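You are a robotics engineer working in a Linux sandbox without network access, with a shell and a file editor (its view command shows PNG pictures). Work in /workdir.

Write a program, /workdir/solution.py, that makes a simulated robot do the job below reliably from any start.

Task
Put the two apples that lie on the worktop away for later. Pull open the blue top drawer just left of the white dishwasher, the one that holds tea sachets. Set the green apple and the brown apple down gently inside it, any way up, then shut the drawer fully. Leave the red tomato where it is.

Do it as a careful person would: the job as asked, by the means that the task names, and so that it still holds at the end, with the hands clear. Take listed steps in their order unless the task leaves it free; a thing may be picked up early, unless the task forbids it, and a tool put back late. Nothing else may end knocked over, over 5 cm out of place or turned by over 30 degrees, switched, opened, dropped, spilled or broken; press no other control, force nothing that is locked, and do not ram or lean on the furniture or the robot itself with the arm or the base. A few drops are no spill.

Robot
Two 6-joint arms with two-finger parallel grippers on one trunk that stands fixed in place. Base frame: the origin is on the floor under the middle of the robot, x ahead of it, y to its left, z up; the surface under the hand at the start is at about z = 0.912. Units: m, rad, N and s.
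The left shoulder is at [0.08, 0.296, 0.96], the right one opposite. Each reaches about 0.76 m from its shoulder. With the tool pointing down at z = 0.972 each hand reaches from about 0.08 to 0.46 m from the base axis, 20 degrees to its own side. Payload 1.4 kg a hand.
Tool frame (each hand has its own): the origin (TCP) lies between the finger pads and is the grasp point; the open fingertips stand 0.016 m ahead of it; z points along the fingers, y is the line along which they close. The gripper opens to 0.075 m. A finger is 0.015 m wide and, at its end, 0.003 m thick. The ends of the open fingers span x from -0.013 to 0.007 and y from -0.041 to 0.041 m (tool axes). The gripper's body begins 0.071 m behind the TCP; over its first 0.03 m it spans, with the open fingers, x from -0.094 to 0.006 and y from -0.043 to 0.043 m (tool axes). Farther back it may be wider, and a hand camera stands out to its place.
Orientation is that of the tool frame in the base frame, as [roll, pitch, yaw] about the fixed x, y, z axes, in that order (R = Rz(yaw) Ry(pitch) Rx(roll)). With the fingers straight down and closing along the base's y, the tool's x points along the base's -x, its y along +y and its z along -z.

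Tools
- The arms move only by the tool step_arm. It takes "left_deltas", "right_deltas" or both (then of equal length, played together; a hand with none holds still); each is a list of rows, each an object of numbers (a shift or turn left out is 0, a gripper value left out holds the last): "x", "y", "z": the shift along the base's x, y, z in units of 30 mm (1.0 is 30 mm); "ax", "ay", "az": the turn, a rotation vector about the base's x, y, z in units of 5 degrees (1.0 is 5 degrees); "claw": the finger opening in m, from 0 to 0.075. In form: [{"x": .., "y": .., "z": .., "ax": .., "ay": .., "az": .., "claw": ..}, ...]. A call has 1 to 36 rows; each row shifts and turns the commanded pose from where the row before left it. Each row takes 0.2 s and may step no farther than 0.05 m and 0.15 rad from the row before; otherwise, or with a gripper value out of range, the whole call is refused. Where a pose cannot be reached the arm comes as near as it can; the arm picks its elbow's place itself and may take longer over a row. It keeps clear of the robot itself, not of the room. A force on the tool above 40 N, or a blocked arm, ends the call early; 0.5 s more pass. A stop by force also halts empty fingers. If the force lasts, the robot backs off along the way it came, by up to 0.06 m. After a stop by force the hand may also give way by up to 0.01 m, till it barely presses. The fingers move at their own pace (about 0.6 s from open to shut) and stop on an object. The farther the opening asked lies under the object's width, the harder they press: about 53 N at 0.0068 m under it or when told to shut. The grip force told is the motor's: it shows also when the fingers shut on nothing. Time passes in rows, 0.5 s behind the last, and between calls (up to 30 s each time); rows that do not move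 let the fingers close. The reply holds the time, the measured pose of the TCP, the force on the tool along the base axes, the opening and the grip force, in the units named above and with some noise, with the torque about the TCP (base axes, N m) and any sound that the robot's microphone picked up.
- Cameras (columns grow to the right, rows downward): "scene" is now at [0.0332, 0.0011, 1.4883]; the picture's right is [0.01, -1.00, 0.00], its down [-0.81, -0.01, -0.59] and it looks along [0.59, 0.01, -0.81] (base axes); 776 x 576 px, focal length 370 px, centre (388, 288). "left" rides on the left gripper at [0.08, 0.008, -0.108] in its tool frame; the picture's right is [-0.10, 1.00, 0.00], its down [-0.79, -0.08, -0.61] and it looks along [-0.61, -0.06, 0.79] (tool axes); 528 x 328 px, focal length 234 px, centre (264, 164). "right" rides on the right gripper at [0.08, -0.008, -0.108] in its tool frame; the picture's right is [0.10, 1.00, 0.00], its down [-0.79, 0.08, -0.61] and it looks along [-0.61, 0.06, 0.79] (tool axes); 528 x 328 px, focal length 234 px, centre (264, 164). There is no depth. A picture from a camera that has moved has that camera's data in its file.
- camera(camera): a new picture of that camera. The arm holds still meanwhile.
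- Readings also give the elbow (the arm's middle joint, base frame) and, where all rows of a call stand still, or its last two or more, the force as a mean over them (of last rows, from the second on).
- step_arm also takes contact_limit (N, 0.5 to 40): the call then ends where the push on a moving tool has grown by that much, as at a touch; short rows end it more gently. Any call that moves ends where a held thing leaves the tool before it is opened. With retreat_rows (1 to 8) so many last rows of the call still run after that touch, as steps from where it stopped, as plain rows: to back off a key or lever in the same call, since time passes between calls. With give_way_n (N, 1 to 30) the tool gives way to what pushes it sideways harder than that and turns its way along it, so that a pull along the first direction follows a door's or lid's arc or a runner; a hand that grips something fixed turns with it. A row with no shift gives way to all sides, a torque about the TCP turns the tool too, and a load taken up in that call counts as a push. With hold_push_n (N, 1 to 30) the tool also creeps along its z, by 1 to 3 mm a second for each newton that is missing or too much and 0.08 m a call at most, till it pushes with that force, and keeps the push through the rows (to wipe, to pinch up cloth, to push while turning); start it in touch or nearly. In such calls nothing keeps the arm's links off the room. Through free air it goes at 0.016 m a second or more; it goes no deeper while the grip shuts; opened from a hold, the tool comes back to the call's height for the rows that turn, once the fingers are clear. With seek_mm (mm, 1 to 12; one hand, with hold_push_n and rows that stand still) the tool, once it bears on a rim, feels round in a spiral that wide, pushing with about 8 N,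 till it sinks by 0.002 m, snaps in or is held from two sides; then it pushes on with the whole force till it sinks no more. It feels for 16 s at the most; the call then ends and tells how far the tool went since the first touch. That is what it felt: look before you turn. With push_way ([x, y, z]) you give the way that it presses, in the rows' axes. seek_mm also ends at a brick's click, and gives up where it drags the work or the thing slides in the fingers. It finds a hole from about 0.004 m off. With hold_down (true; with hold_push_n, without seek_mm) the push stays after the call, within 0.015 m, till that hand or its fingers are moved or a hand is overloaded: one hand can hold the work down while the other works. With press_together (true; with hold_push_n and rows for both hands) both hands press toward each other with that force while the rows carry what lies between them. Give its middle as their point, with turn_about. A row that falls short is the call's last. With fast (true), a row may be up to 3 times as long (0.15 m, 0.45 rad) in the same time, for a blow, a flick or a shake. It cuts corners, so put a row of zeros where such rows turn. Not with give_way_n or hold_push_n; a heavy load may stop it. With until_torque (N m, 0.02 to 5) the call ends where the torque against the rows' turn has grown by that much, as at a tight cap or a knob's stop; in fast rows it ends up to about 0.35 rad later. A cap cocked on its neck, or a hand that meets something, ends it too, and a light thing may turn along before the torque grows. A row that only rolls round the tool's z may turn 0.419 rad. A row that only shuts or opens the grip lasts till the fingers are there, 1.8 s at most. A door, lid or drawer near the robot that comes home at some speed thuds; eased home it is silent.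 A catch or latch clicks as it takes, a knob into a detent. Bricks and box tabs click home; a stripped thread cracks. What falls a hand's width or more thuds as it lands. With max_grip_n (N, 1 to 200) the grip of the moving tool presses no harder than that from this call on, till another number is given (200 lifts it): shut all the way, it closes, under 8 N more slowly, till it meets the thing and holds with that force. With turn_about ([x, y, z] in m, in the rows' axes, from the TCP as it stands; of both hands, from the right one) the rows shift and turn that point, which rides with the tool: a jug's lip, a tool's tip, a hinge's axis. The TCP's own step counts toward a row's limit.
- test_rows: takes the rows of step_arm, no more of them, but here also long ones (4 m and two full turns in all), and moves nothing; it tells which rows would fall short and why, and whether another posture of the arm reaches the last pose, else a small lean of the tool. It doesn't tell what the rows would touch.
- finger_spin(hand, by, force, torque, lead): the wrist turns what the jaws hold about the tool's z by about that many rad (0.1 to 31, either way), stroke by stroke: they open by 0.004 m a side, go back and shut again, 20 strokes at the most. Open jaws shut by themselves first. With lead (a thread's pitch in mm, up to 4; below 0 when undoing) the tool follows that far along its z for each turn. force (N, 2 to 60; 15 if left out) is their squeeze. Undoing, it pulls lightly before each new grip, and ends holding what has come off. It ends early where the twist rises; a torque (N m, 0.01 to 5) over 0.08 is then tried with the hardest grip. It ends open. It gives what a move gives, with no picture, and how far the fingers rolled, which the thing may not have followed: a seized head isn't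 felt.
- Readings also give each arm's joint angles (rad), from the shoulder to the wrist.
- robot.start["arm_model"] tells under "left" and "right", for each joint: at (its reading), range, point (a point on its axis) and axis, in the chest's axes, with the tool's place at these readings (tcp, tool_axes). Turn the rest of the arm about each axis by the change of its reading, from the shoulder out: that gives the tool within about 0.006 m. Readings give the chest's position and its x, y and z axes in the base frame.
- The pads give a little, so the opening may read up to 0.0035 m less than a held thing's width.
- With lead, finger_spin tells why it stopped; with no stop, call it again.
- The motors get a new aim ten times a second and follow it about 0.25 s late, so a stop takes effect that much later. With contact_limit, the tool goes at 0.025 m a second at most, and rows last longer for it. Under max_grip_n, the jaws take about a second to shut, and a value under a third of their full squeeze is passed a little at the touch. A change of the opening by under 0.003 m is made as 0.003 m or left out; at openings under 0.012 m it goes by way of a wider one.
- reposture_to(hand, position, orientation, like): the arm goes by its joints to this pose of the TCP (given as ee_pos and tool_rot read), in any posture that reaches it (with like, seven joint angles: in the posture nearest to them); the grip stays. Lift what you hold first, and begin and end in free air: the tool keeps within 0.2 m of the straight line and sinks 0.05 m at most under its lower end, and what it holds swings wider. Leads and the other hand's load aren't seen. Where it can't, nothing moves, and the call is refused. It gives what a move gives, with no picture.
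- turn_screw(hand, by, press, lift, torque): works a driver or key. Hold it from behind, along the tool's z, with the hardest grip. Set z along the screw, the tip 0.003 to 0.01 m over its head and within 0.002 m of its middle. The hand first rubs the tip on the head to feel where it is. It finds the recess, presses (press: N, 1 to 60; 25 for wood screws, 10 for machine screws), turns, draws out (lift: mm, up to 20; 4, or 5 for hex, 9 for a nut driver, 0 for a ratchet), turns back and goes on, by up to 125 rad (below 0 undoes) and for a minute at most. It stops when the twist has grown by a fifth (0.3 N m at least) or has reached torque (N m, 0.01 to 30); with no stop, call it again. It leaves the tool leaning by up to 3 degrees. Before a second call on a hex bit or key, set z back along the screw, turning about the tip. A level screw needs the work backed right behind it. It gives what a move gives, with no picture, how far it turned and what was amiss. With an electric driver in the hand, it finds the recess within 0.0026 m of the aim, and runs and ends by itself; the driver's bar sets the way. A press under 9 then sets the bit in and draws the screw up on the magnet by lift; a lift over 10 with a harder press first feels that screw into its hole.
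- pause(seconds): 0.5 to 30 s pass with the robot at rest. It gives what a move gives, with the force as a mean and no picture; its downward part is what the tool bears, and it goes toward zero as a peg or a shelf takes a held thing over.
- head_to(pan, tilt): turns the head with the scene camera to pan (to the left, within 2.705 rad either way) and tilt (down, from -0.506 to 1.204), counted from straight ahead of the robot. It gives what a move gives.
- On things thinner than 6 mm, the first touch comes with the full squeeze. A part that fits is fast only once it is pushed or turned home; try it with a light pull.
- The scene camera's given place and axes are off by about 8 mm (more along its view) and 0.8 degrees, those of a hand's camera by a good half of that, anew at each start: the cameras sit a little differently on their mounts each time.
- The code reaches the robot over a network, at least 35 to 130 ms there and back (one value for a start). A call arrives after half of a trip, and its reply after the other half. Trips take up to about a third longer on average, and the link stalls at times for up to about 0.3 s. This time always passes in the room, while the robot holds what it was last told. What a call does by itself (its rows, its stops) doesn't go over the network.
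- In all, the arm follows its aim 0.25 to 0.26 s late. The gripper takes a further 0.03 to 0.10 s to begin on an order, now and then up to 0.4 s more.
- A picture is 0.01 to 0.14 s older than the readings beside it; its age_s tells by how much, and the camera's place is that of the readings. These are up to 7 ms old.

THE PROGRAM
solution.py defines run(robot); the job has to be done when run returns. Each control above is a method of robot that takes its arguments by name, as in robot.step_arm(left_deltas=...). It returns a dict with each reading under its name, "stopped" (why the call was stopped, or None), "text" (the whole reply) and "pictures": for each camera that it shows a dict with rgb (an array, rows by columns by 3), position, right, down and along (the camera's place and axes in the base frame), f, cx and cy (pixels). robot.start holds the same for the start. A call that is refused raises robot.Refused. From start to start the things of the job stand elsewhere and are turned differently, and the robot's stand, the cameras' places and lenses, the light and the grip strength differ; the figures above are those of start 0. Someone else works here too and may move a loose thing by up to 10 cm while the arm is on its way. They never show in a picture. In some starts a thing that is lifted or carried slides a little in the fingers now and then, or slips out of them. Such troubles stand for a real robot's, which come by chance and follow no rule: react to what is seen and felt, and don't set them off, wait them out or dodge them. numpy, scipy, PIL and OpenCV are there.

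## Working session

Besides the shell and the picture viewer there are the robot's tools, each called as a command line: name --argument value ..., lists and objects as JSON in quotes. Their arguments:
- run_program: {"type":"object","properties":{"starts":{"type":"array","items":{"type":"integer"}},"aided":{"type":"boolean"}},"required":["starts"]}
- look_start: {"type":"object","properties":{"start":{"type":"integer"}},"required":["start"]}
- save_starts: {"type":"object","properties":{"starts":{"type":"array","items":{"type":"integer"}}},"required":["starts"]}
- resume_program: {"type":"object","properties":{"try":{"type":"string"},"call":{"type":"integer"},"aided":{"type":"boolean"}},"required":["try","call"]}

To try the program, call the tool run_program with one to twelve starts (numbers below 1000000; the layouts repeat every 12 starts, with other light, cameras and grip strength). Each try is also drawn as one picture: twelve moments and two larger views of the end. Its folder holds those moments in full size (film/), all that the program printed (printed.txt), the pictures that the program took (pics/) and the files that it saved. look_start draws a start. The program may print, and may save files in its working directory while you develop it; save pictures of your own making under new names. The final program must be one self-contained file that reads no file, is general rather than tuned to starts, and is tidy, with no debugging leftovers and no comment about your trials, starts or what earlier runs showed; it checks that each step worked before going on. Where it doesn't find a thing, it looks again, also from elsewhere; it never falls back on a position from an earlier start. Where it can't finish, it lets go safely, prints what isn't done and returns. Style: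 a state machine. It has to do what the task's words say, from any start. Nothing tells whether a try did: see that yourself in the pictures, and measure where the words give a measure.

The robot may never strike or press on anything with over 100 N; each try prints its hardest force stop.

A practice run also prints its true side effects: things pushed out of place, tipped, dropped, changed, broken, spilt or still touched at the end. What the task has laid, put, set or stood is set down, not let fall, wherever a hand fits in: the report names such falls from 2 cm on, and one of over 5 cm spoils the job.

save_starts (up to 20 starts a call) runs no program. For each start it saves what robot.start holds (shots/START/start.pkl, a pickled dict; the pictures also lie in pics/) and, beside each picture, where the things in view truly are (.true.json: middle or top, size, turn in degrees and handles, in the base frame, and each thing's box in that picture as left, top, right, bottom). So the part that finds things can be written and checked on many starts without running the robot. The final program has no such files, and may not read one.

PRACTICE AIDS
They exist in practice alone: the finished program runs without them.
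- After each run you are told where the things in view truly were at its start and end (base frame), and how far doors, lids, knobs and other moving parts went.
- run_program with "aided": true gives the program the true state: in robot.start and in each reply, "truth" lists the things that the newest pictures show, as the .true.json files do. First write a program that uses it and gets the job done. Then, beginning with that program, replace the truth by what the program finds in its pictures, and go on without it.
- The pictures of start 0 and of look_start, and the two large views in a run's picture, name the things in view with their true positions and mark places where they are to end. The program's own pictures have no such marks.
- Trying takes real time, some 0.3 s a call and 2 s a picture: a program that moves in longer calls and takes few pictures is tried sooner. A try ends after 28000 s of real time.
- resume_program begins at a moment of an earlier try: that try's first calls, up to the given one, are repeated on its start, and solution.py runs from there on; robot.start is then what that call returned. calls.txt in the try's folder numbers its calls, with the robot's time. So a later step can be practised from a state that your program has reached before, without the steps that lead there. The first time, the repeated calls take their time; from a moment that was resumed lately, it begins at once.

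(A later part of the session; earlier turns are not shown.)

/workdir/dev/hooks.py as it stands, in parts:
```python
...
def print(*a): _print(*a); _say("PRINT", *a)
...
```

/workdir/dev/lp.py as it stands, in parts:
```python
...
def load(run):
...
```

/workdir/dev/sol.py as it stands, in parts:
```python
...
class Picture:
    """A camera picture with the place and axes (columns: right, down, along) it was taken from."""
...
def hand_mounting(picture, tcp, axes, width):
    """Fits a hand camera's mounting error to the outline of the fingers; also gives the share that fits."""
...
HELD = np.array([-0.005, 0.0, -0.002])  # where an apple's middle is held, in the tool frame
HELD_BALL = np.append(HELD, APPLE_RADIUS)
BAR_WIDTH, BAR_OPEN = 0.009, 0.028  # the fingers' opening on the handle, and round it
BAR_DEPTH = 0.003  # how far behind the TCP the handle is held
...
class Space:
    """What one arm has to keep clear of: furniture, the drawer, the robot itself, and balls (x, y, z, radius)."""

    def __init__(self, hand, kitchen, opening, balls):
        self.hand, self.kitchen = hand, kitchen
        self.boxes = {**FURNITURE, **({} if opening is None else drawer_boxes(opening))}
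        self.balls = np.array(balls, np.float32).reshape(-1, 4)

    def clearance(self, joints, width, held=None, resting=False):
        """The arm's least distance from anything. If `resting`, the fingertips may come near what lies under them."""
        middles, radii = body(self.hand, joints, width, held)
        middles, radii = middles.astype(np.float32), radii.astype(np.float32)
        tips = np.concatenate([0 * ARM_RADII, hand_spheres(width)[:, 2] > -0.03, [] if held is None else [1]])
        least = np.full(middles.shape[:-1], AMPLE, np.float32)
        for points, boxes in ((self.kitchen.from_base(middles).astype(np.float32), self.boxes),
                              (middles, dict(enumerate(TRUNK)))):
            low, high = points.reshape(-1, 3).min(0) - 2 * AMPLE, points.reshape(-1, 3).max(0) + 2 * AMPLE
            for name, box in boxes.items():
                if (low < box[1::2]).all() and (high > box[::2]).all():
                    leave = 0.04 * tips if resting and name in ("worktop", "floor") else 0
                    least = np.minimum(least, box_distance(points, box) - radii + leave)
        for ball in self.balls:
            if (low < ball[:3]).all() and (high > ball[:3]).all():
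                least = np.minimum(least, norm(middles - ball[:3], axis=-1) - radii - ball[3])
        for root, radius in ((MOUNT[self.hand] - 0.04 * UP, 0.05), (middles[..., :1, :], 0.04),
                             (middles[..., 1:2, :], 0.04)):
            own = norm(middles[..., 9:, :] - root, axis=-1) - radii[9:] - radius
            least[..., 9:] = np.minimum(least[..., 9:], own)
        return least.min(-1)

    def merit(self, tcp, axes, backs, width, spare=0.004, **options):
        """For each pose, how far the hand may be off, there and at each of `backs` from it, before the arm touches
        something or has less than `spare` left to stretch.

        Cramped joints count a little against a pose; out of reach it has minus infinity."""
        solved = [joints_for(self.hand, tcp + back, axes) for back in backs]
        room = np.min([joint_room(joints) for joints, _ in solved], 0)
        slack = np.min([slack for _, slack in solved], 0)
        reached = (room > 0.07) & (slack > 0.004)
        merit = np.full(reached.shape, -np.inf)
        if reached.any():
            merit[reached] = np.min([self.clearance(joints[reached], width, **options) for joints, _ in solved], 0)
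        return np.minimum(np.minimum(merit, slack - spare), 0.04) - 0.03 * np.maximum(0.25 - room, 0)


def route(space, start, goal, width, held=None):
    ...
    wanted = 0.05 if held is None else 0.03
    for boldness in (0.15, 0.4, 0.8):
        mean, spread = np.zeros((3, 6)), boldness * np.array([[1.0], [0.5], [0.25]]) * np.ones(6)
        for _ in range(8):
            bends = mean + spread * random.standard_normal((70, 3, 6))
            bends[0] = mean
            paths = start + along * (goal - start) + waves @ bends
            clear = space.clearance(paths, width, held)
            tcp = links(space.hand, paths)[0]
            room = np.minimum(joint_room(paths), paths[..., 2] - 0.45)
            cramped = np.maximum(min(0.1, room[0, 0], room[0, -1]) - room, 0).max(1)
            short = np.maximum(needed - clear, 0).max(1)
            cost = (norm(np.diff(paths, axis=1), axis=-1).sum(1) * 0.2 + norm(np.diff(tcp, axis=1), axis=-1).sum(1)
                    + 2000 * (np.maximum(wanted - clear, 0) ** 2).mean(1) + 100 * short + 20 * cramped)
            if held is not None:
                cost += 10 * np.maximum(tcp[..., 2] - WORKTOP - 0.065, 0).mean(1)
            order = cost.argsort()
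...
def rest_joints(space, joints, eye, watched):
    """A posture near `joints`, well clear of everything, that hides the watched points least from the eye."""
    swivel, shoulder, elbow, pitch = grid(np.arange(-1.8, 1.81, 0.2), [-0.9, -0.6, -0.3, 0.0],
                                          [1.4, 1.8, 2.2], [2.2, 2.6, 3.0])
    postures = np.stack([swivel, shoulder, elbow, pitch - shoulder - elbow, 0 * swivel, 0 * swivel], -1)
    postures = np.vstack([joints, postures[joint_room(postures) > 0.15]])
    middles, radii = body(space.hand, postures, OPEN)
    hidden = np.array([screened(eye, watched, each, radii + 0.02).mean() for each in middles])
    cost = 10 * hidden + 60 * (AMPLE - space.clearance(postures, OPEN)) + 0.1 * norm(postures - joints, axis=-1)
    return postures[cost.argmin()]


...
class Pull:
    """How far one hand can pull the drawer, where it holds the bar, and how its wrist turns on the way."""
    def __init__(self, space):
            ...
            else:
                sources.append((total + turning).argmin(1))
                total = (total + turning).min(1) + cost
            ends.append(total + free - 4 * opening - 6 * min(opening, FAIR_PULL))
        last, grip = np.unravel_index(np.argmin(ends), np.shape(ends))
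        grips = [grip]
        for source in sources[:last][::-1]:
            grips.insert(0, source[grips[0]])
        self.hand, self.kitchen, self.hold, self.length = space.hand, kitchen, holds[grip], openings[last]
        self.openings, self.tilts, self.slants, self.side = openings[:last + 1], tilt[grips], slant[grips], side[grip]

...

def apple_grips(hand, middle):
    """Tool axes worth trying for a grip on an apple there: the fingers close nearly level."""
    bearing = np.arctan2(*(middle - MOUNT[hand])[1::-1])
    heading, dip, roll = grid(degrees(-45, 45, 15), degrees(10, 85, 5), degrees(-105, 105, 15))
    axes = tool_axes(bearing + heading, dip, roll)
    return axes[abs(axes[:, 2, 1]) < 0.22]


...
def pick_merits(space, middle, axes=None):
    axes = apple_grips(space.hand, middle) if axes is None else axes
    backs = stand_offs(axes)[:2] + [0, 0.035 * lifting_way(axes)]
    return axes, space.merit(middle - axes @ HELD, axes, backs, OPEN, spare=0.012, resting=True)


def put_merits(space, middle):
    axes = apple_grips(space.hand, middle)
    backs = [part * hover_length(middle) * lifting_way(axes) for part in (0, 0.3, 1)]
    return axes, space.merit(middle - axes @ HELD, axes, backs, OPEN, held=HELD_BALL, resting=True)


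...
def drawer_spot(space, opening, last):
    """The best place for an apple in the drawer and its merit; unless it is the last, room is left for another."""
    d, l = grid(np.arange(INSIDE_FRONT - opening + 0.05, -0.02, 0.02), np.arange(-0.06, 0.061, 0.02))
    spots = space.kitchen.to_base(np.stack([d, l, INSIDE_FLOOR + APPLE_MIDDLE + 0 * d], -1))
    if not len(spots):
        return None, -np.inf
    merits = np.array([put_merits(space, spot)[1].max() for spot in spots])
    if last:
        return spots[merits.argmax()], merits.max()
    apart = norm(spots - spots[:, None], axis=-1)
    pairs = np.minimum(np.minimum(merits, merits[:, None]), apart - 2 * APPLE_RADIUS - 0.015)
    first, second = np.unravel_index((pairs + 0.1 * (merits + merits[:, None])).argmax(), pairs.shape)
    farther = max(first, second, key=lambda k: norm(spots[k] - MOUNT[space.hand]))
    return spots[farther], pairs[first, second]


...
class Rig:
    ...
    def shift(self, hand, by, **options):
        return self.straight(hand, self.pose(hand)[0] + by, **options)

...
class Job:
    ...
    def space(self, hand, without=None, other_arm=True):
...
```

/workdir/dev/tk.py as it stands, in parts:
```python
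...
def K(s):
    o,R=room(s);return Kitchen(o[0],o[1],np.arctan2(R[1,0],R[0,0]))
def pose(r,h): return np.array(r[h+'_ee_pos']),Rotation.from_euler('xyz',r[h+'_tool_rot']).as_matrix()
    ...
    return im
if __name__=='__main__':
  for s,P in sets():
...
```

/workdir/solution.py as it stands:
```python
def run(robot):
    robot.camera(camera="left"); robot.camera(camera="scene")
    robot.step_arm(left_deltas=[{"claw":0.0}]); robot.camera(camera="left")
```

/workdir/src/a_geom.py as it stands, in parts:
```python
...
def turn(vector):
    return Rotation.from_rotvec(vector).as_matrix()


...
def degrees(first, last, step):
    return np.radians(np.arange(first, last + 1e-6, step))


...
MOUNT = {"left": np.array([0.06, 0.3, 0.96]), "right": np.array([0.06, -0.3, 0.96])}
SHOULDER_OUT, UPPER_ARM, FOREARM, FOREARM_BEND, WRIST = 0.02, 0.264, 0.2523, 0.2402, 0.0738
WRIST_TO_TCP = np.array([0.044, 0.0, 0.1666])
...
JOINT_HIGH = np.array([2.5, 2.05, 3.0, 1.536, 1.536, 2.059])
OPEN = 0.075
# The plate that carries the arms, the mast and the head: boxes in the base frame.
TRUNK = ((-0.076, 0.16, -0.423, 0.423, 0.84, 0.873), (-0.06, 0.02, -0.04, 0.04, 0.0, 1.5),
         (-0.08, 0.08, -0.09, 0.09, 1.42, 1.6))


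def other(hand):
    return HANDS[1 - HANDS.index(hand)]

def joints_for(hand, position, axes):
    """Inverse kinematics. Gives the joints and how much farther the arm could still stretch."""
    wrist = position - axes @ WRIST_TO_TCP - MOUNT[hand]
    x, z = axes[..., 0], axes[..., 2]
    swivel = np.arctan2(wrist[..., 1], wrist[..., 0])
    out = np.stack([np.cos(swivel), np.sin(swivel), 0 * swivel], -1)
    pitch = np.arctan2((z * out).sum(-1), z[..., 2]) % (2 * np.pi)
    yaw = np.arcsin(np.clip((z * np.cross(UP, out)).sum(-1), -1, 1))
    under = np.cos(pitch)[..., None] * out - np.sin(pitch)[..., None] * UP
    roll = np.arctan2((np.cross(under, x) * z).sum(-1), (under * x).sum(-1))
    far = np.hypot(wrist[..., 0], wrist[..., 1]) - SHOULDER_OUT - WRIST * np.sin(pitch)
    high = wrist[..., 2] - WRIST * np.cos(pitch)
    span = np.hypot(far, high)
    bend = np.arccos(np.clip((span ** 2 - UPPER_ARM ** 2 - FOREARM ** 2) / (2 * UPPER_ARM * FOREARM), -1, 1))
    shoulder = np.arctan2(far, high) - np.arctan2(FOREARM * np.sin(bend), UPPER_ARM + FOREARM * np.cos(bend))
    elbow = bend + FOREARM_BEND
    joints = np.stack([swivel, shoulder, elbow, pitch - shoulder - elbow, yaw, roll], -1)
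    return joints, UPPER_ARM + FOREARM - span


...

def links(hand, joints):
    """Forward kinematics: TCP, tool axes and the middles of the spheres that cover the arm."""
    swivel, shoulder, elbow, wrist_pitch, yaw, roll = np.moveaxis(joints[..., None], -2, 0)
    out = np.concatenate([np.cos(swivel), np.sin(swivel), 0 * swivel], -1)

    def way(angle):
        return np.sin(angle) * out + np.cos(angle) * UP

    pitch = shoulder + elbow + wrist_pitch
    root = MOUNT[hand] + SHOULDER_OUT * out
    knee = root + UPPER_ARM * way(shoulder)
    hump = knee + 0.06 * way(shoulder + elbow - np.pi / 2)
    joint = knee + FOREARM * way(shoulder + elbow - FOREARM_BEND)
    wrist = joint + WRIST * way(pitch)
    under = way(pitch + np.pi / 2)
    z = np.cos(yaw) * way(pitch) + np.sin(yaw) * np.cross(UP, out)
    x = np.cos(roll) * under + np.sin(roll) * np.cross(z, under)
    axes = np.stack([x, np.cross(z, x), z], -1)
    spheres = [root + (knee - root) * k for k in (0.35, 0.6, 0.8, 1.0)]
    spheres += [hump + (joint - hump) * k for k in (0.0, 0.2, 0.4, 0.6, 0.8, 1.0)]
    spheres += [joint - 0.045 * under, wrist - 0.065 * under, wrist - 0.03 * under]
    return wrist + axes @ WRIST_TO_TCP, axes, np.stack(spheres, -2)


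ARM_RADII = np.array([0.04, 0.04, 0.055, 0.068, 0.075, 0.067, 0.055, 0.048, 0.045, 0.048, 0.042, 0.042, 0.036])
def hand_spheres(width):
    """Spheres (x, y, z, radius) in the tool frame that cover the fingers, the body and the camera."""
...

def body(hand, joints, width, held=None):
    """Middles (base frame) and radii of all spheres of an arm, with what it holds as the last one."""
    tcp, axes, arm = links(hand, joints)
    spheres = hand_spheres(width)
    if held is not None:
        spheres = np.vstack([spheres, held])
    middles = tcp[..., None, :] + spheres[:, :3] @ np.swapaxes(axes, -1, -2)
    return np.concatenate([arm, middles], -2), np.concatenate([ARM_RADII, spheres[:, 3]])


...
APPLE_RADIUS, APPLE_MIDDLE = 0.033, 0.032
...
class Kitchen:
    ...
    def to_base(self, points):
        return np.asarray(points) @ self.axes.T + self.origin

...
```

View /workdir/dev/m1.png

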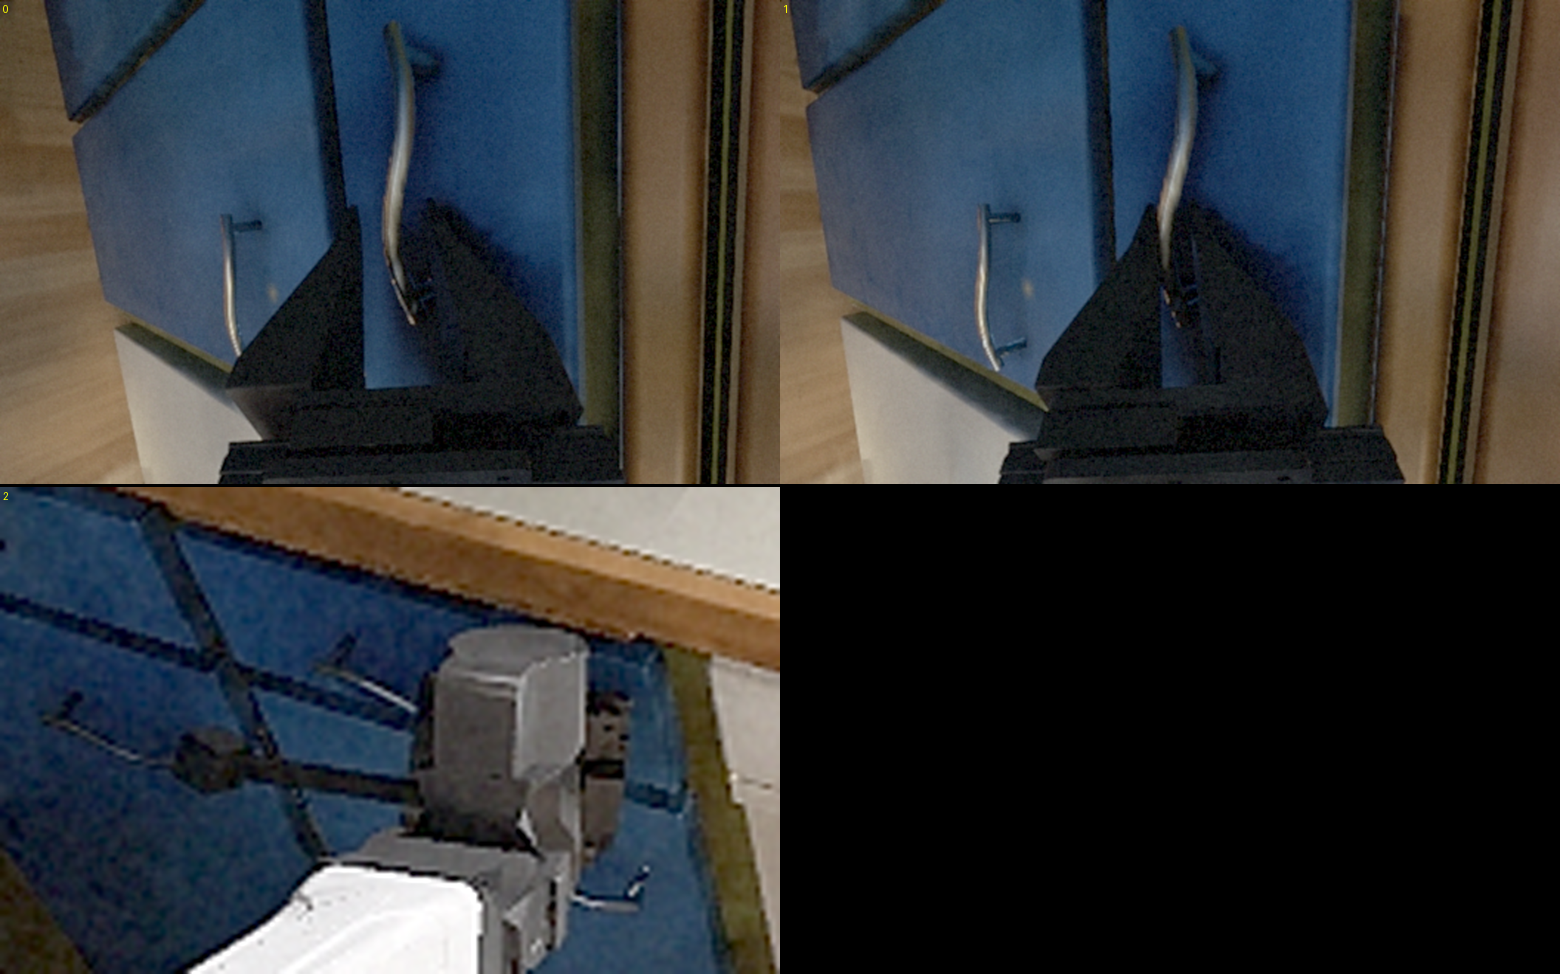

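```bash
cd /workdir/dev; cat > hm.py <<'E'
from tk import *
for run in sorted(glob.glob('../runs/017_*')+glob.glob('../runs/012_*')):
    s=int(run.split('start')[1]);st=pickle.load(open(f'../shots/{s}/start.pkl','rb'))
    P=pickle.load(open(run+'/pics.pkl','rb'))
    for h in ('left',):
        L=[(st,st['pictures'][h])]+[(e['readings'],e['shot']) for e in P if e['camera']==h]
        o=[]
        for r,sh in L[:7]:
            e,f=hand_mounting(Picture(sh),*pose(r,h),r[h+'_width']);o.append(f"w{r[h+'_width']*1000:.0f} {f:.2f} "+','.join(f'{x*1000:.0f}' for x in e[:3]))
        print(run[8:],h,' | '.join(o))
E
python3 hm.py
```

```text
012_start1 left w75 0.95 1,1,-0 | w28 0.95 1,1,4 | w28 0.85 1,2,4 | w28 0.88 1,1,3 | w28 0.90 0,2,4 | w28 0.93 1,2,3 | w28 0.87 1,2,4
012_start3 left w75 0.97 -1,-1,-8 | w28 0.87 -0,-1,-5 | w28 0.93 -0,-1,-4
012_start4 left w75 0.83 2,-0,-6 | w28 0.75 0,-0,0 | w28 0.55 0,1,-2
012_start7 left w75 0.92 -2,0,5 | w28 0.95 -1,-0,8 | w27 0.87 -2,0,7 | w28 0.68 -3,0,6 | w28 0.90 -2,0,7 | w28 0.82 -2,-0,8 | w28 0.95 -1,-0,6
012_start8 left w75 0.97 -2,-1,0 | w28 0.93 -2,-1,4 | w28 0.92 -2,-0,4
012_start9 left w75 0.92 -1,-3,-5 | w28 0.77 -2,-3,-1 | w28 0.85 -1,-3,-3 | w28 0.90 -1,-4,-1 | w28 0.73 -1,-2,-6 | w28 0.93 -1,-4,-0 | w28 0.77 -1,-2,-9
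017_start1 left w75 0.95 1,1,-0 | w28 0.95 0,1,3 | w28 0.85 1,2,4
017_start10 left w75 0.77 2,-2,-2 | w28 0.68 2,-2,2 | w28 0.73 1,-2,-1 | w75 0.95 1,-3,1 | w75 0.98 2,-3,1 | w75 1.00 2,-3,0 | w74 0.80 2,-2,-3
017_start2 left w75 0.90 2,2,1 | w28 0.87 1,2,3 | w28 0.78 0,1,3 | w75 0.88 1,2,-1 | w75 0.88 1,2,-0 | w75 0.92 1,2,1 | w75 0.83 1,2,-0
017_start6 left w75 0.98 -0,1,6 | w28 0.67 -1,-1,9 | w28 0.63 -1,-1,10
017_start7 left w75 0.92 -2,0,5 | w28 0.93 -2,-1,6 | w28 0.92 -2,-2,7
```

```bash
cd /workdir; cp -r src src_v17; python3 - <<'E'
def sub(f,a,b,n=1):
    s=open(f).read(); assert s.count(a)==n,(f,a,s.count(a)); open(f,'w').write(s.replace(a,b))
def between(f,a,b,new):
    s=open(f).read(); i=s.index(a); j=s.index(b,i); open(f,'w').write(s[:i]+new+s[j:])
G='src/a_geom.py'
sub(G,'''OPEN = 0.075
''','''OPEN = 0.075
# The readings are true at the home posture. Away from it they are off by the arm's lean and by its errors: the six
# joints' offsets and a small shift. These are their usual values, and how much they differ from that.
HOME, LEAN = np.array([0.0, 0.14, 2.065, 0.935, 0.0, 0.0]), turn([0.0, -0.0205, 0.0])
USUAL_ERRORS = np.append(np.radians([0.0, 1.1, -0.2, 0.7, 0.0, 0.0]), [0.0, 0.0, -0.0015])
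ERROR_SPREAD = np.append(np.radians([0.5, 0.4, 0.5, 2.8, 1.8, 3.0]), [0.002, 0.002, 0.002])
''')
sub(G,'''def joints_for(hand, position, axes):
    """Inverse kinematics. Gives the joints and how much farther the arm could still stretch."""
    wrist = position - axes @ WRIST_TO_TCP - MOUNT[hand]
''','''def chain_joints(position, axes):
    """Inverse kinematics from an arm's mount. Gives the joints and how much farther the arm could still stretch."""
    wrist = position - axes @ WRIST_TO_TCP
''')
sub(G,'''def links(hand, joints):
    """Forward kinematics: TCP, tool axes and the middles of the spheres that cover the arm."""''','''def chain_links(joints):
    """Forward kinematics from an arm's mount: TCP, tool axes and the middles of the spheres that cover the arm."""''')
sub(G,'root = MOUNT[hand] + SHOULDER_OUT * out','root = SHOULDER_OUT * out')
between(G,'def body(hand','\n\n# ---','''class Arm:
    """Links an arm's joint readings to poses in the base frame: true ones given its errors, else those it reads."""

    def __init__(self, hand, errors=None):
        self.hand = hand
        self.errors, self.lean = (np.zeros(9), np.eye(3)) if errors is None else (errors, LEAN)
        astray = self.lean @ chain_links(HOME + self.errors[:6])[0] - chain_links(HOME)[0]
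        self.mount = MOUNT[hand] - astray + self.errors[6:]

    def pose(self, joints):
        tcp, axes, _ = chain_links(joints + self.errors[:6])
        return self.mount + tcp @ self.lean.T, self.lean @ axes

    def joints_for(self, tcp, axes):
        """The joints for a pose, and how much farther the arm could still stretch."""
        joints, slack = chain_joints((tcp - self.mount) @ self.lean, self.lean.T @ axes)
        return joints - self.errors[:6], slack

    def body(self, joints, width, held=None):
        """Middles and radii of all spheres of the arm; the last is an apple, if one is `held` (tool frame)."""
        tcp, axes, links = chain_links(joints + self.errors[:6])
        spheres = hand_spheres(width)
        if held is not None:
            spheres = np.vstack([spheres, np.append(held, APPLE_RADIUS)])
        middles = np.concatenate([links, tcp[..., None, :] + spheres[:, :3] @ np.swapaxes(axes, -1, -2)], -2)
        return self.mount + middles @ self.lean.T, np.concatenate([ARM_RADII, spheres[:, 3]])
''')
P='src/d_plan.py'
sub(P,'HELD_BALL = np.append(HELD, APPLE_RADIUS)\n','')
sub(P,'''    def __init__(self, hand, kitchen, opening, balls):
        self.hand, self.kitchen = hand, kitchen''','''    def __init__(self, arm, kitchen, opening, balls):
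        self.arm, self.kitchen = arm, kitchen''')
sub(P,'body(self.hand, joints, width, held)','self.arm.body(joints, width, held)')
sub(P,'MOUNT[self.hand] - 0.04','self.arm.mount - 0.04')
sub(P,'joints_for(self.hand, tcp + back, axes)','self.arm.joints_for(tcp + back, axes)')
sub(P,'links(space.hand, paths)[0]','space.arm.pose(paths)[0]')
sub(P,'body(space.hand, postures, OPEN)','space.arm.body(postures, OPEN)')
sub(P,'self.hand, self.kitchen, self.hold, self.length = space.hand, kitchen','self.hand, self.kitchen, self.hold, self.length = space.arm.hand, kitchen')
sub(P,'def apple_grips(hand, middle):','def apple_grips(arm, middle):')
sub(P,'(middle - MOUNT[hand])','(middle - arm.mount)')
sub(P,'apple_grips(space.hand, middle)','apple_grips(space.arm, middle)',2)
sub(P,'def put_merits(space, middle):','def put_merits(space, middle, held=HELD):')
sub(P,'space.merit(middle - axes @ HELD, axes, backs, OPEN, held=HELD_BALL, resting=True)','space.merit(middle - axes @ held, axes, backs, OPEN, held=held, resting=True)')
sub(P,'MOUNT[space.hand]','space.arm.mount')
E
cat src/[a-d]_*.py > dev/sol.py; cd dev; cat >> tk.py <<'E'

def links(h,j):
    t,a,s=chain_links(j);return t+MOUNT[h],a,s+MOUNT[h]
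def joints_for(h,p,a): return Arm(h).joints_for(p,a)
def body(h,j,w): return Arm(h).body(j,w)
E
python3 - <<'E'
s=open('tk.py').read();i=s.index('\ndef links');j=s.index("if __name__");open('tk.py','w').write(s[:j]+s[i:]+s[j:i])
E
cat > t14.py <<'E'
from tk import *
rnd=np.random.default_rng(0)
E=[USUAL_ERRORS+np.radians([0,0,0,p,y,0,0,0,0]) for p,y in ((0,0),(-4,0),(-7,0),(5,0),(0,4),(0,-4))]
for s in (1,0,6,2,5):
    k=K(s)
    for e in E:
        L,R=Arm('left',e),Arm('right',e);p=Pull(Space(L,k,None,[]));o=max(p.length,0.2)
        sl,sr=Space(L,k,o,[]),Space(R,k,o,[])
        print(s,np.degrees(e[3:5]).round(),'pull',p.length.round(2),np.degrees([p.tilts[0],p.tilts[-1],p.slants[0],p.slants[-1]]).round(),p.side,p.hold[1],'stow l/r',round(drawer_spot(sl,o,False)[1],3),round(drawer_spot(sr,o,False)[1],3),'l pick',pick_merits(sl,k.to_base([0.06,-0.3,0.944]))[1].max().round(3),flush=True)
E
time python3 t14.py
```

```text
1 [1. 0.] pull 0.28 [40. 40. 35. 40.] -1.0 -0.024 stow l/r 0.019 0.013 l pick 0.034
1 [-3.  0.] pull 0.28 [40. 40. 35. 40.] -1.0 -0.024 stow l/r 0.019 0.013 l pick 0.034
1 [-6.  0.] pull 0.28 [40. 40. 35. 40.] -1.0 -0.024 stow l/r 0.019 0.013 l pick 0.03
1 [6. 0.] pull 0.28 [50. 50. 30. 40.] -1.0 -0.024 stow l/r 0.021 0.015 l pick 0.037
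1 [1. 4.] pull 0.28 [45. 45. 35. 40.] -1.0 -0.024 stow l/r 0.019 0.013 l pick 0.037
1 [ 1. -4.] pull 0.28 [40. 40. 35. 40.] -1.0 -0.024 stow l/r 0.019 0.015 l pick 0.034
0 [1. 0.] pull 0.28 [40. 40. 35. 40.] -1.0 -0.024 stow l/r 0.019 0.011 l pick 0.036
0 [-3.  0.] pull 0.28 [40. 40. 35. 40.] -1.0 -0.024 stow l/r 0.019 0.005 l pick 0.034
0 [-6.  0.] pull 0.28 [35. 35. 35. 40.] -1.0 -0.024 stow l/r 0.018 0.005 l pick 0.034
0 [6. 0.] pull 0.28 [40. 40. 35. 40.] -1.0 -0.024 stow l/r 0.019 0.013 l pick 0.037
0 [1. 4.] pull 0.28 [40. 40. 35. 40.] -1.0 -0.024 stow l/r 0.019 0.007 l pick 0.037
0 [ 1. -4.] pull 0.28 [40. 40. 35. 40.] -1.0 -0.024 stow l/r 0.019 0.012 l pick 0.034
6 [1. 0.] pull 0.28 [35. 35. 30. 35.] 1.0 -0.024 stow l/r 0.014 0.008 l pick 0.027
6 [-3.  0.] pull 0.28 [30. 30. 30. 35.] 1.0 -0.024 stow l/r 0.012 0.007 l pick 0.017
6 [-6.  0.] pull 0.28 [30. 30. 35. 40.] -1.0 -0.024 stow l/r 0.012 0.003 l pick 0.008
6 [6. 0.] pull 0.28 [35. 35. 30. 35.] 1.0 -0.024 stow l/r 0.018 0.01 l pick 0.029
6 [1. 4.] pull 0.28 [35. 35. 30. 35.] 1.0 -0.024 stow l/r 0.015 0.006 l pick 0.027
6 [ 1. -4.] pull 0.28 [30. 30. 30. 35.] 1.0 -0.024 stow l/r 0.015 0.008 l pick 0.018
2 [1. 0.] pull 0.28 [30. 30. 30. 35.] 1.0 -0.024 stow l/r 0.012 -0.001 l pick 0.027
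2 [-3.  0.] pull 0.28 [25. 25. 35. 40.] -1.0 -0.024 stow l/r 0.008 -0.003 l pick 0.019
2 [-6.  0.] pull 0.28 [20. 20. 40. 40.] -1.0 -0.018 stow l/r 0.006 -0.004 l pick 0.01
2 [6. 0.] pull 0.28 [35. 35. 30. 35.] 1.0 -0.024 stow l/r 0.015 0.001 l pick 0.03
2 [1. 4.] pull 0.28 [30. 30. 30. 35.] 1.0 -0.024 stow l/r 0.012 -0.002 l pick 0.028
2 [ 1. -4.] pull 0.28 [30. 30. 35. 40.] -1.0 -0.024 stow l/r 0.012 -0.001 l pick 0.022
5 [1. 0.] pull 0.23 [ 55.  75. -10. -10.] -1.0 0.012 stow l/r 0.017 -inf l pick 0.04
5 [-3.  0.] pull 0.22 [ 55.  75. -10. -10.] -1.0 0.012 stow l/r 0.017 -inf l pick 0.04
5 [-6.  0.] pull 0.21 [ 55.  75. -10. -10.] -1.0 0.012 stow l/r 0.016 -inf l pick 0.04
5 [6. 0.] pull 0.24 [ 55.  75. -10. -10.] -1.0 0.012 stow l/r 0.019 -inf l pick 0.04
5 [1. 4.] pull 0.23 [ 55.  75. -10. -10.] -1.0 0.012 stow l/r 0.017 -inf l pick 0.04
5 [ 1. -4.] pull 0.23 [ 55.  75. -10. -10.] -1.0 0.012 stow l/r 0.017 -inf l pick 0.04
real	2m25.675s
user	2m24.041s
sys	0m1.159s
```

```bash
cd /workdir; ls; wc -l src/*.py dev/hooks.py; cat dev/build.sh dev/mk.sh; cat src/a_geom.py
```

```text
__pycache__
dev
pics
runs
shots
solution.py
src
src_v17
start0
  233 src/a_geom.py
  216 src/b_vision.py
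  292 src/c_things.py
  224 src/d_plan.py
  567 src/e_job.py
   67 dev/hooks.py
 1599 total
#!/bin/bash
cd /workdir; cat src/[a-e]_*.py > dev/sol.py
#!/bin/bash
cd /workdir; dev/build.sh; cat dev/sol.py dev/hooks.py > solution.py; python3 -m py_compile solution.py
"""Puts the two apples into the tea drawer and shuts it.

The job is a state machine (class Job, at the end). It rests on a model of the arms, a model of the
kitchen's fixed furniture whose place is found in the head camera's pictures, and on the hand cameras,
which guide the last part of every reach.

Kitchen axes: the origin is on the floor under the shut drawer's handle; `d` points into the cabinets,
`l` to the left along them, `z` up. Units are m, rad, N and s.
"""
import cv2
import numpy as np
from scipy.ndimage import map_coordinates
from scipy.optimize import least_squares
from scipy.spatial.transform import Rotation

UP = np.array([0.0, 0.0, 1.0])
norm = np.linalg.norm


def unit(v):
    return v / norm(v, axis=-1, keepdims=True)


def turn(vector):
    return Rotation.from_rotvec(vector).as_matrix()


def turn_between(first, second):
    return Rotation.from_matrix(second @ first.T).as_rotvec()


def grid(*axes):
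    """Every combination of the given values, as one flat array for each axis."""
    return [a.ravel() for a in np.meshgrid(*axes, indexing="ij")]


def degrees(first, last, step):
    return np.radians(np.arange(first, last + 1e-6, step))


def tool_axes(heading, dip, roll):
    """Orientation of a tool that points `dip` below the horizontal; at roll 0 its camera is underneath."""
    heading, dip, roll = np.broadcast_arrays(heading, dip, roll)
    z = np.stack([np.cos(heading) * np.cos(dip), np.sin(heading) * np.cos(dip), -np.sin(dip)], -1)
    x = np.stack([-np.cos(heading) * np.sin(dip), -np.sin(heading) * np.sin(dip), -np.cos(dip)], -1)
    x = np.cos(roll)[..., None] * x + np.sin(roll)[..., None] * np.cross(z, x)
    return np.stack([x, np.cross(z, x), z], -1)


# ---------------------------------------------------------------------------------------------- arms

HANDS = ("left", "right")
MOUNT = {"left": np.array([0.06, 0.3, 0.96]), "right": np.array([0.06, -0.3, 0.96])}
SHOULDER_OUT, UPPER_ARM, FOREARM, FOREARM_BEND, WRIST = 0.02, 0.264, 0.2523, 0.2402, 0.0738
WRIST_TO_TCP = np.array([0.044, 0.0, 0.1666])
# Joints: swivel, shoulder, elbow, wrist pitch, wrist yaw, roll.
JOINT_LOW = np.array([-2.5, -1.5, 0.3, -1.536, -1.536, -2.059])
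JOINT_HIGH = np.array([2.5, 2.05, 3.0, 1.536, 1.536, 2.059])
OPEN = 0.075
# The readings are true at the home posture. Away from it they are off by the arm's lean and by its errors: the six
# joints' offsets and a small shift. These are their usual values, and how much they differ from that.
HOME, LEAN = np.array([0.0, 0.14, 2.065, 0.935, 0.0, 0.0]), turn([0.0, -0.0205, 0.0])
USUAL_ERRORS = np.append(np.radians([0.0, 1.1, -0.2, 0.7, 0.0, 0.0]), [0.0, 0.0, -0.0015])
ERROR_SPREAD = np.append(np.radians([0.5, 0.4, 0.5, 2.8, 1.8, 3.0]), [0.002, 0.002, 0.002])
# The plate that carries the arms, the mast and the head: boxes in the base frame.
TRUNK = ((-0.076, 0.16, -0.423, 0.423, 0.84, 0.873), (-0.06, 0.02, -0.04, 0.04, 0.0, 1.5),
         (-0.08, 0.08, -0.09, 0.09, 1.42, 1.6))


def other(hand):
    return HANDS[1 - HANDS.index(hand)]


def chain_joints(position, axes):
    """Inverse kinematics from an arm's mount. Gives the joints and how much farther the arm could still stretch."""
    wrist = position - axes @ WRIST_TO_TCP
    x, z = axes[..., 0], axes[..., 2]
    swivel = np.arctan2(wrist[..., 1], wrist[..., 0])
    out = np.stack([np.cos(swivel), np.sin(swivel), 0 * swivel], -1)
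    pitch = np.arctan2((z * out).sum(-1), z[..., 2]) % (2 * np.pi)
    yaw = np.arcsin(np.clip((z * np.cross(UP, out)).sum(-1), -1, 1))
    under = np.cos(pitch)[..., None] * out - np.sin(pitch)[..., None] * UP
    roll = np.arctan2((np.cross(under, x) * z).sum(-1), (under * x).sum(-1))
    far = np.hypot(wrist[..., 0], wrist[..., 1]) - SHOULDER_OUT - WRIST * np.sin(pitch)
    high = wrist[..., 2] - WRIST * np.cos(pitch)
    span = np.hypot(far, high)
    bend = np.arccos(np.clip((span ** 2 - UPPER_ARM ** 2 - FOREARM ** 2) / (2 * UPPER_ARM * FOREARM), -1, 1))
    shoulder = np.arctan2(far, high) - np.arctan2(FOREARM * np.sin(bend), UPPER_ARM + FOREARM * np.cos(bend))
    elbow = bend + FOREARM_BEND
    joints = np.stack([swivel, shoulder, elbow, pitch - shoulder - elbow, yaw, roll], -1)
    return joints, UPPER_ARM + FOREARM - span


def joint_room(joints):
    return np.minimum(joints - JOINT_LOW, JOINT_HIGH - joints).min(-1)


def chain_links(joints):
    """Forward kinematics from an arm's mount: TCP, tool axes and the middles of the spheres that cover the arm."""
    swivel, shoulder, elbow, wrist_pitch, yaw, roll = np.moveaxis(joints[..., None], -2, 0)
    out = np.concatenate([np.cos(swivel), np.sin(swivel), 0 * swivel], -1)

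    def way(angle):
        return np.sin(angle) * out + np.cos(angle) * UP

    pitch = shoulder + elbow + wrist_pitch
    root = SHOULDER_OUT * out
    knee = root + UPPER_ARM * way(shoulder)
    hump = knee + 0.06 * way(shoulder + elbow - np.pi / 2)
    joint = knee + FOREARM * way(shoulder + elbow - FOREARM_BEND)
    wrist = joint + WRIST * way(pitch)
    under = way(pitch + np.pi / 2)
    z = np.cos(yaw) * way(pitch) + np.sin(yaw) * np.cross(UP, out)
    x = np.cos(roll) * under + np.sin(roll) * np.cross(z, under)
    axes = np.stack([x, np.cross(z, x), z], -1)
    spheres = [root + (knee - root) * k for k in (0.35, 0.6, 0.8, 1.0)]
    spheres += [hump + (joint - hump) * k for k in (0.0, 0.2, 0.4, 0.6, 0.8, 1.0)]
    spheres += [joint - 0.045 * under, wrist - 0.065 * under, wrist - 0.03 * under]
    return wrist + axes @ WRIST_TO_TCP, axes, np.stack(spheres, -2)


ARM_RADII = np.array([0.04, 0.04, 0.055, 0.068, 0.075, 0.067, 0.055, 0.048, 0.045, 0.048, 0.042, 0.042, 0.036])


def hand_spheres(width):
    """Spheres (x, y, z, radius) in the tool frame that cover the fingers, the body and the camera."""
    spheres = []
    sections = ((0.014, -0.009, 0.003), (0.002, -0.018, 0.005), (-0.012, -0.027, 0.008), (-0.026, -0.037, 0.014),
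                (-0.04, -0.048, 0.022), (-0.053, -0.065, 0.027), (-0.066, -0.092, 0.03))
    for z, back, thick in sections:
        for x in np.linspace(back + 0.002, 0.005, 2 + int(-back / 0.025)):
            spheres += [(x, side * (width / 2 + thick - 0.002), z, 0.002) for side in (-1, 1)]
    spheres += [(x, y, -0.086, 0.016) for x in (-0.079, -0.044, -0.009) for y in (-0.03, 0.0, 0.03)]
    spheres += [(-0.044, 0.0, z, 0.034) for z in (-0.115, -0.14, -0.165)]
    spheres += [(x, 0.0, -0.113, 0.01) for x in (0.0, 0.017, 0.034, 0.051, 0.068)]
    spheres += [(0.087, 0.0, -0.114, 0.021)]
    return np.array(spheres)


class Arm:
    """Links an arm's joint readings to poses in the base frame: true ones given its errors, else those it reads."""

    def __init__(self, hand, errors=None):
        self.hand = hand
        self.errors, self.lean = (np.zeros(9), np.eye(3)) if errors is None else (errors, LEAN)
        astray = self.lean @ chain_links(HOME + self.errors[:6])[0] - chain_links(HOME)[0]
        self.mount = MOUNT[hand] - astray + self.errors[6:]

    def pose(self, joints):
        tcp, axes, _ = chain_links(joints + self.errors[:6])
        return self.mount + tcp @ self.lean.T, self.lean @ axes

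    def joints_for(self, tcp, axes):
        """The joints for a pose, and how much farther the arm could still stretch."""
        joints, slack = chain_joints((tcp - self.mount) @ self.lean, self.lean.T @ axes)
        return joints - self.errors[:6], slack

    def body(self, joints, width, held=None):
        """Middles and radii of all spheres of the arm; the last is an apple, if one is `held` (tool frame)."""
        tcp, axes, links = chain_links(joints + self.errors[:6])
        spheres = hand_spheres(width)
        if held is not None:
            spheres = np.vstack([spheres, np.append(held, APPLE_RADIUS)])
        middles = np.concatenate([links, tcp[..., None, :] + spheres[:, :3] @ np.swapaxes(axes, -1, -2)], -2)
        return self.mount + middles @ self.lean.T, np.concatenate([ARM_RADII, spheres[:, 3]])


# ------------------------------------------------------------------------------------------- kitchen

WORKTOP, WORKTOP_EDGE = 0.912, 0.016
HANDLE, BAR_HALF = np.array([0.0, 0.0, 0.786]), 0.055
FRONT, FRONT_TOP, FRONT_BOTTOM, FRONT_HALF = 0.028, 0.84, 0.727, 0.14
INSIDE_FRONT, INSIDE_HALF, INSIDE_FLOOR, WALL_TOP = 0.057, 0.11, 0.751, 0.825
APPLE_RADIUS, APPLE_MIDDLE = 0.033, 0.032

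# Boxes: d from, d to, l from, l to, z from, z to.
FURNITURE = {
    "worktop": (WORKTOP_EDGE, 1.0, -3.0, 1.0, 0.873, WORKTOP),
    "board": (0.032, 1.0, -0.13, 0.13, 0.847, 0.873),
    "dishwasher": (0.005, 1.0, -3.0, -0.165, 0.0, 0.88),
    "cupboard": (-0.005, 1.0, -0.165, 1.0, 0.0, 0.69),
    "next drawer": (-0.005, 1.0, 0.15, 1.0, 0.0, 0.84),
    "frame": (0.045, 1.0, -0.17, 0.17, 0.0, 0.88),
    "pantry": (-0.64, -0.362, 0.042, 1.0, 0.0, 2.5),
    "margin at the pantry's corner": (-0.45, -0.352, 0.027, 1.0, 0.0, 0.9),
    "pantry handle": (-0.585, -0.445, 0.003, 0.05, 1.203, 1.223),
    "fridge": (-1.5, -0.64, -0.05, 1.0, 0.0, 2.5),
    "side wall": (-1.0, 1.0, 0.5, 1.0, 0.0, 2.5),
    "back wall": (0.57, 1.0, -3.0, 1.0, 0.0, 2.5),
    "shelf": (0.28, 1.0, -0.48, 1.0, 1.23, 2.5),
    "microwave": (0.13, 1.0, 0.02, 1.0, 0.9, 1.22),
    "microwave corner": (0.04, 1.0, 0.25, 1.0, 0.9, 1.22),
    "toaster": (0.3, 1.0, -0.18, 0.05, 0.9, 1.12),
    "tap": (0.3, 1.0, -1.5, -0.95, 0.9, 1.4),
    "sink rim": (0.05, 1.0, -1.7, -0.79, 0.9, 0.928),
    "table": (-1.5, -0.3, -3.0, -1.15, 0.0, 0.95),
}


def drawer_boxes(opening):
    """The drawer's parts when it stands open by so much."""
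    front, back = FRONT - opening, 0.1
    return {
        "front": (front, front + 0.019, -FRONT_HALF, FRONT_HALF, FRONT_BOTTOM, FRONT_TOP),
        "inner front": (front, INSIDE_FRONT - opening, -0.12, 0.12, 0.74, WALL_TOP),
        "right wall": (front, back, -0.12, -INSIDE_HALF, 0.74, WALL_TOP),
        "left wall": (front, back, INSIDE_HALF, 0.12, 0.74, WALL_TOP),
        "floor": (front, back, -0.12, 0.12, 0.74, INSIDE_FLOOR),
        "handle": (front - 0.033, front, -0.055, 0.055, 0.781, 0.791),
    }


def box_distance(points, box):
    """Signed distance from points to a box."""
    gaps = [np.maximum(box[2 * k] - points[..., k], points[..., k] - box[2 * k + 1]) for k in range(3)]
    outside = np.sqrt(sum(np.maximum(g, 0) ** 2 for g in gaps))
    return outside + np.minimum(np.maximum(np.maximum(gaps[0], gaps[1]), gaps[2]), 0)


class Kitchen:
    """Where the kitchen lies in the base frame."""

    def __init__(self, x, y, heading):
        self.origin = np.array([x, y, 0.0])
        self.heading = heading
        self.axes = turn(heading * UP)
        self.inward, self.leftward = self.axes[:, 0], self.axes[:, 1]

    def to_base(self, points):
        return np.asarray(points) @ self.axes.T + self.origin

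    def from_base(self, points):
        return (points - self.origin) @ self.axes
```

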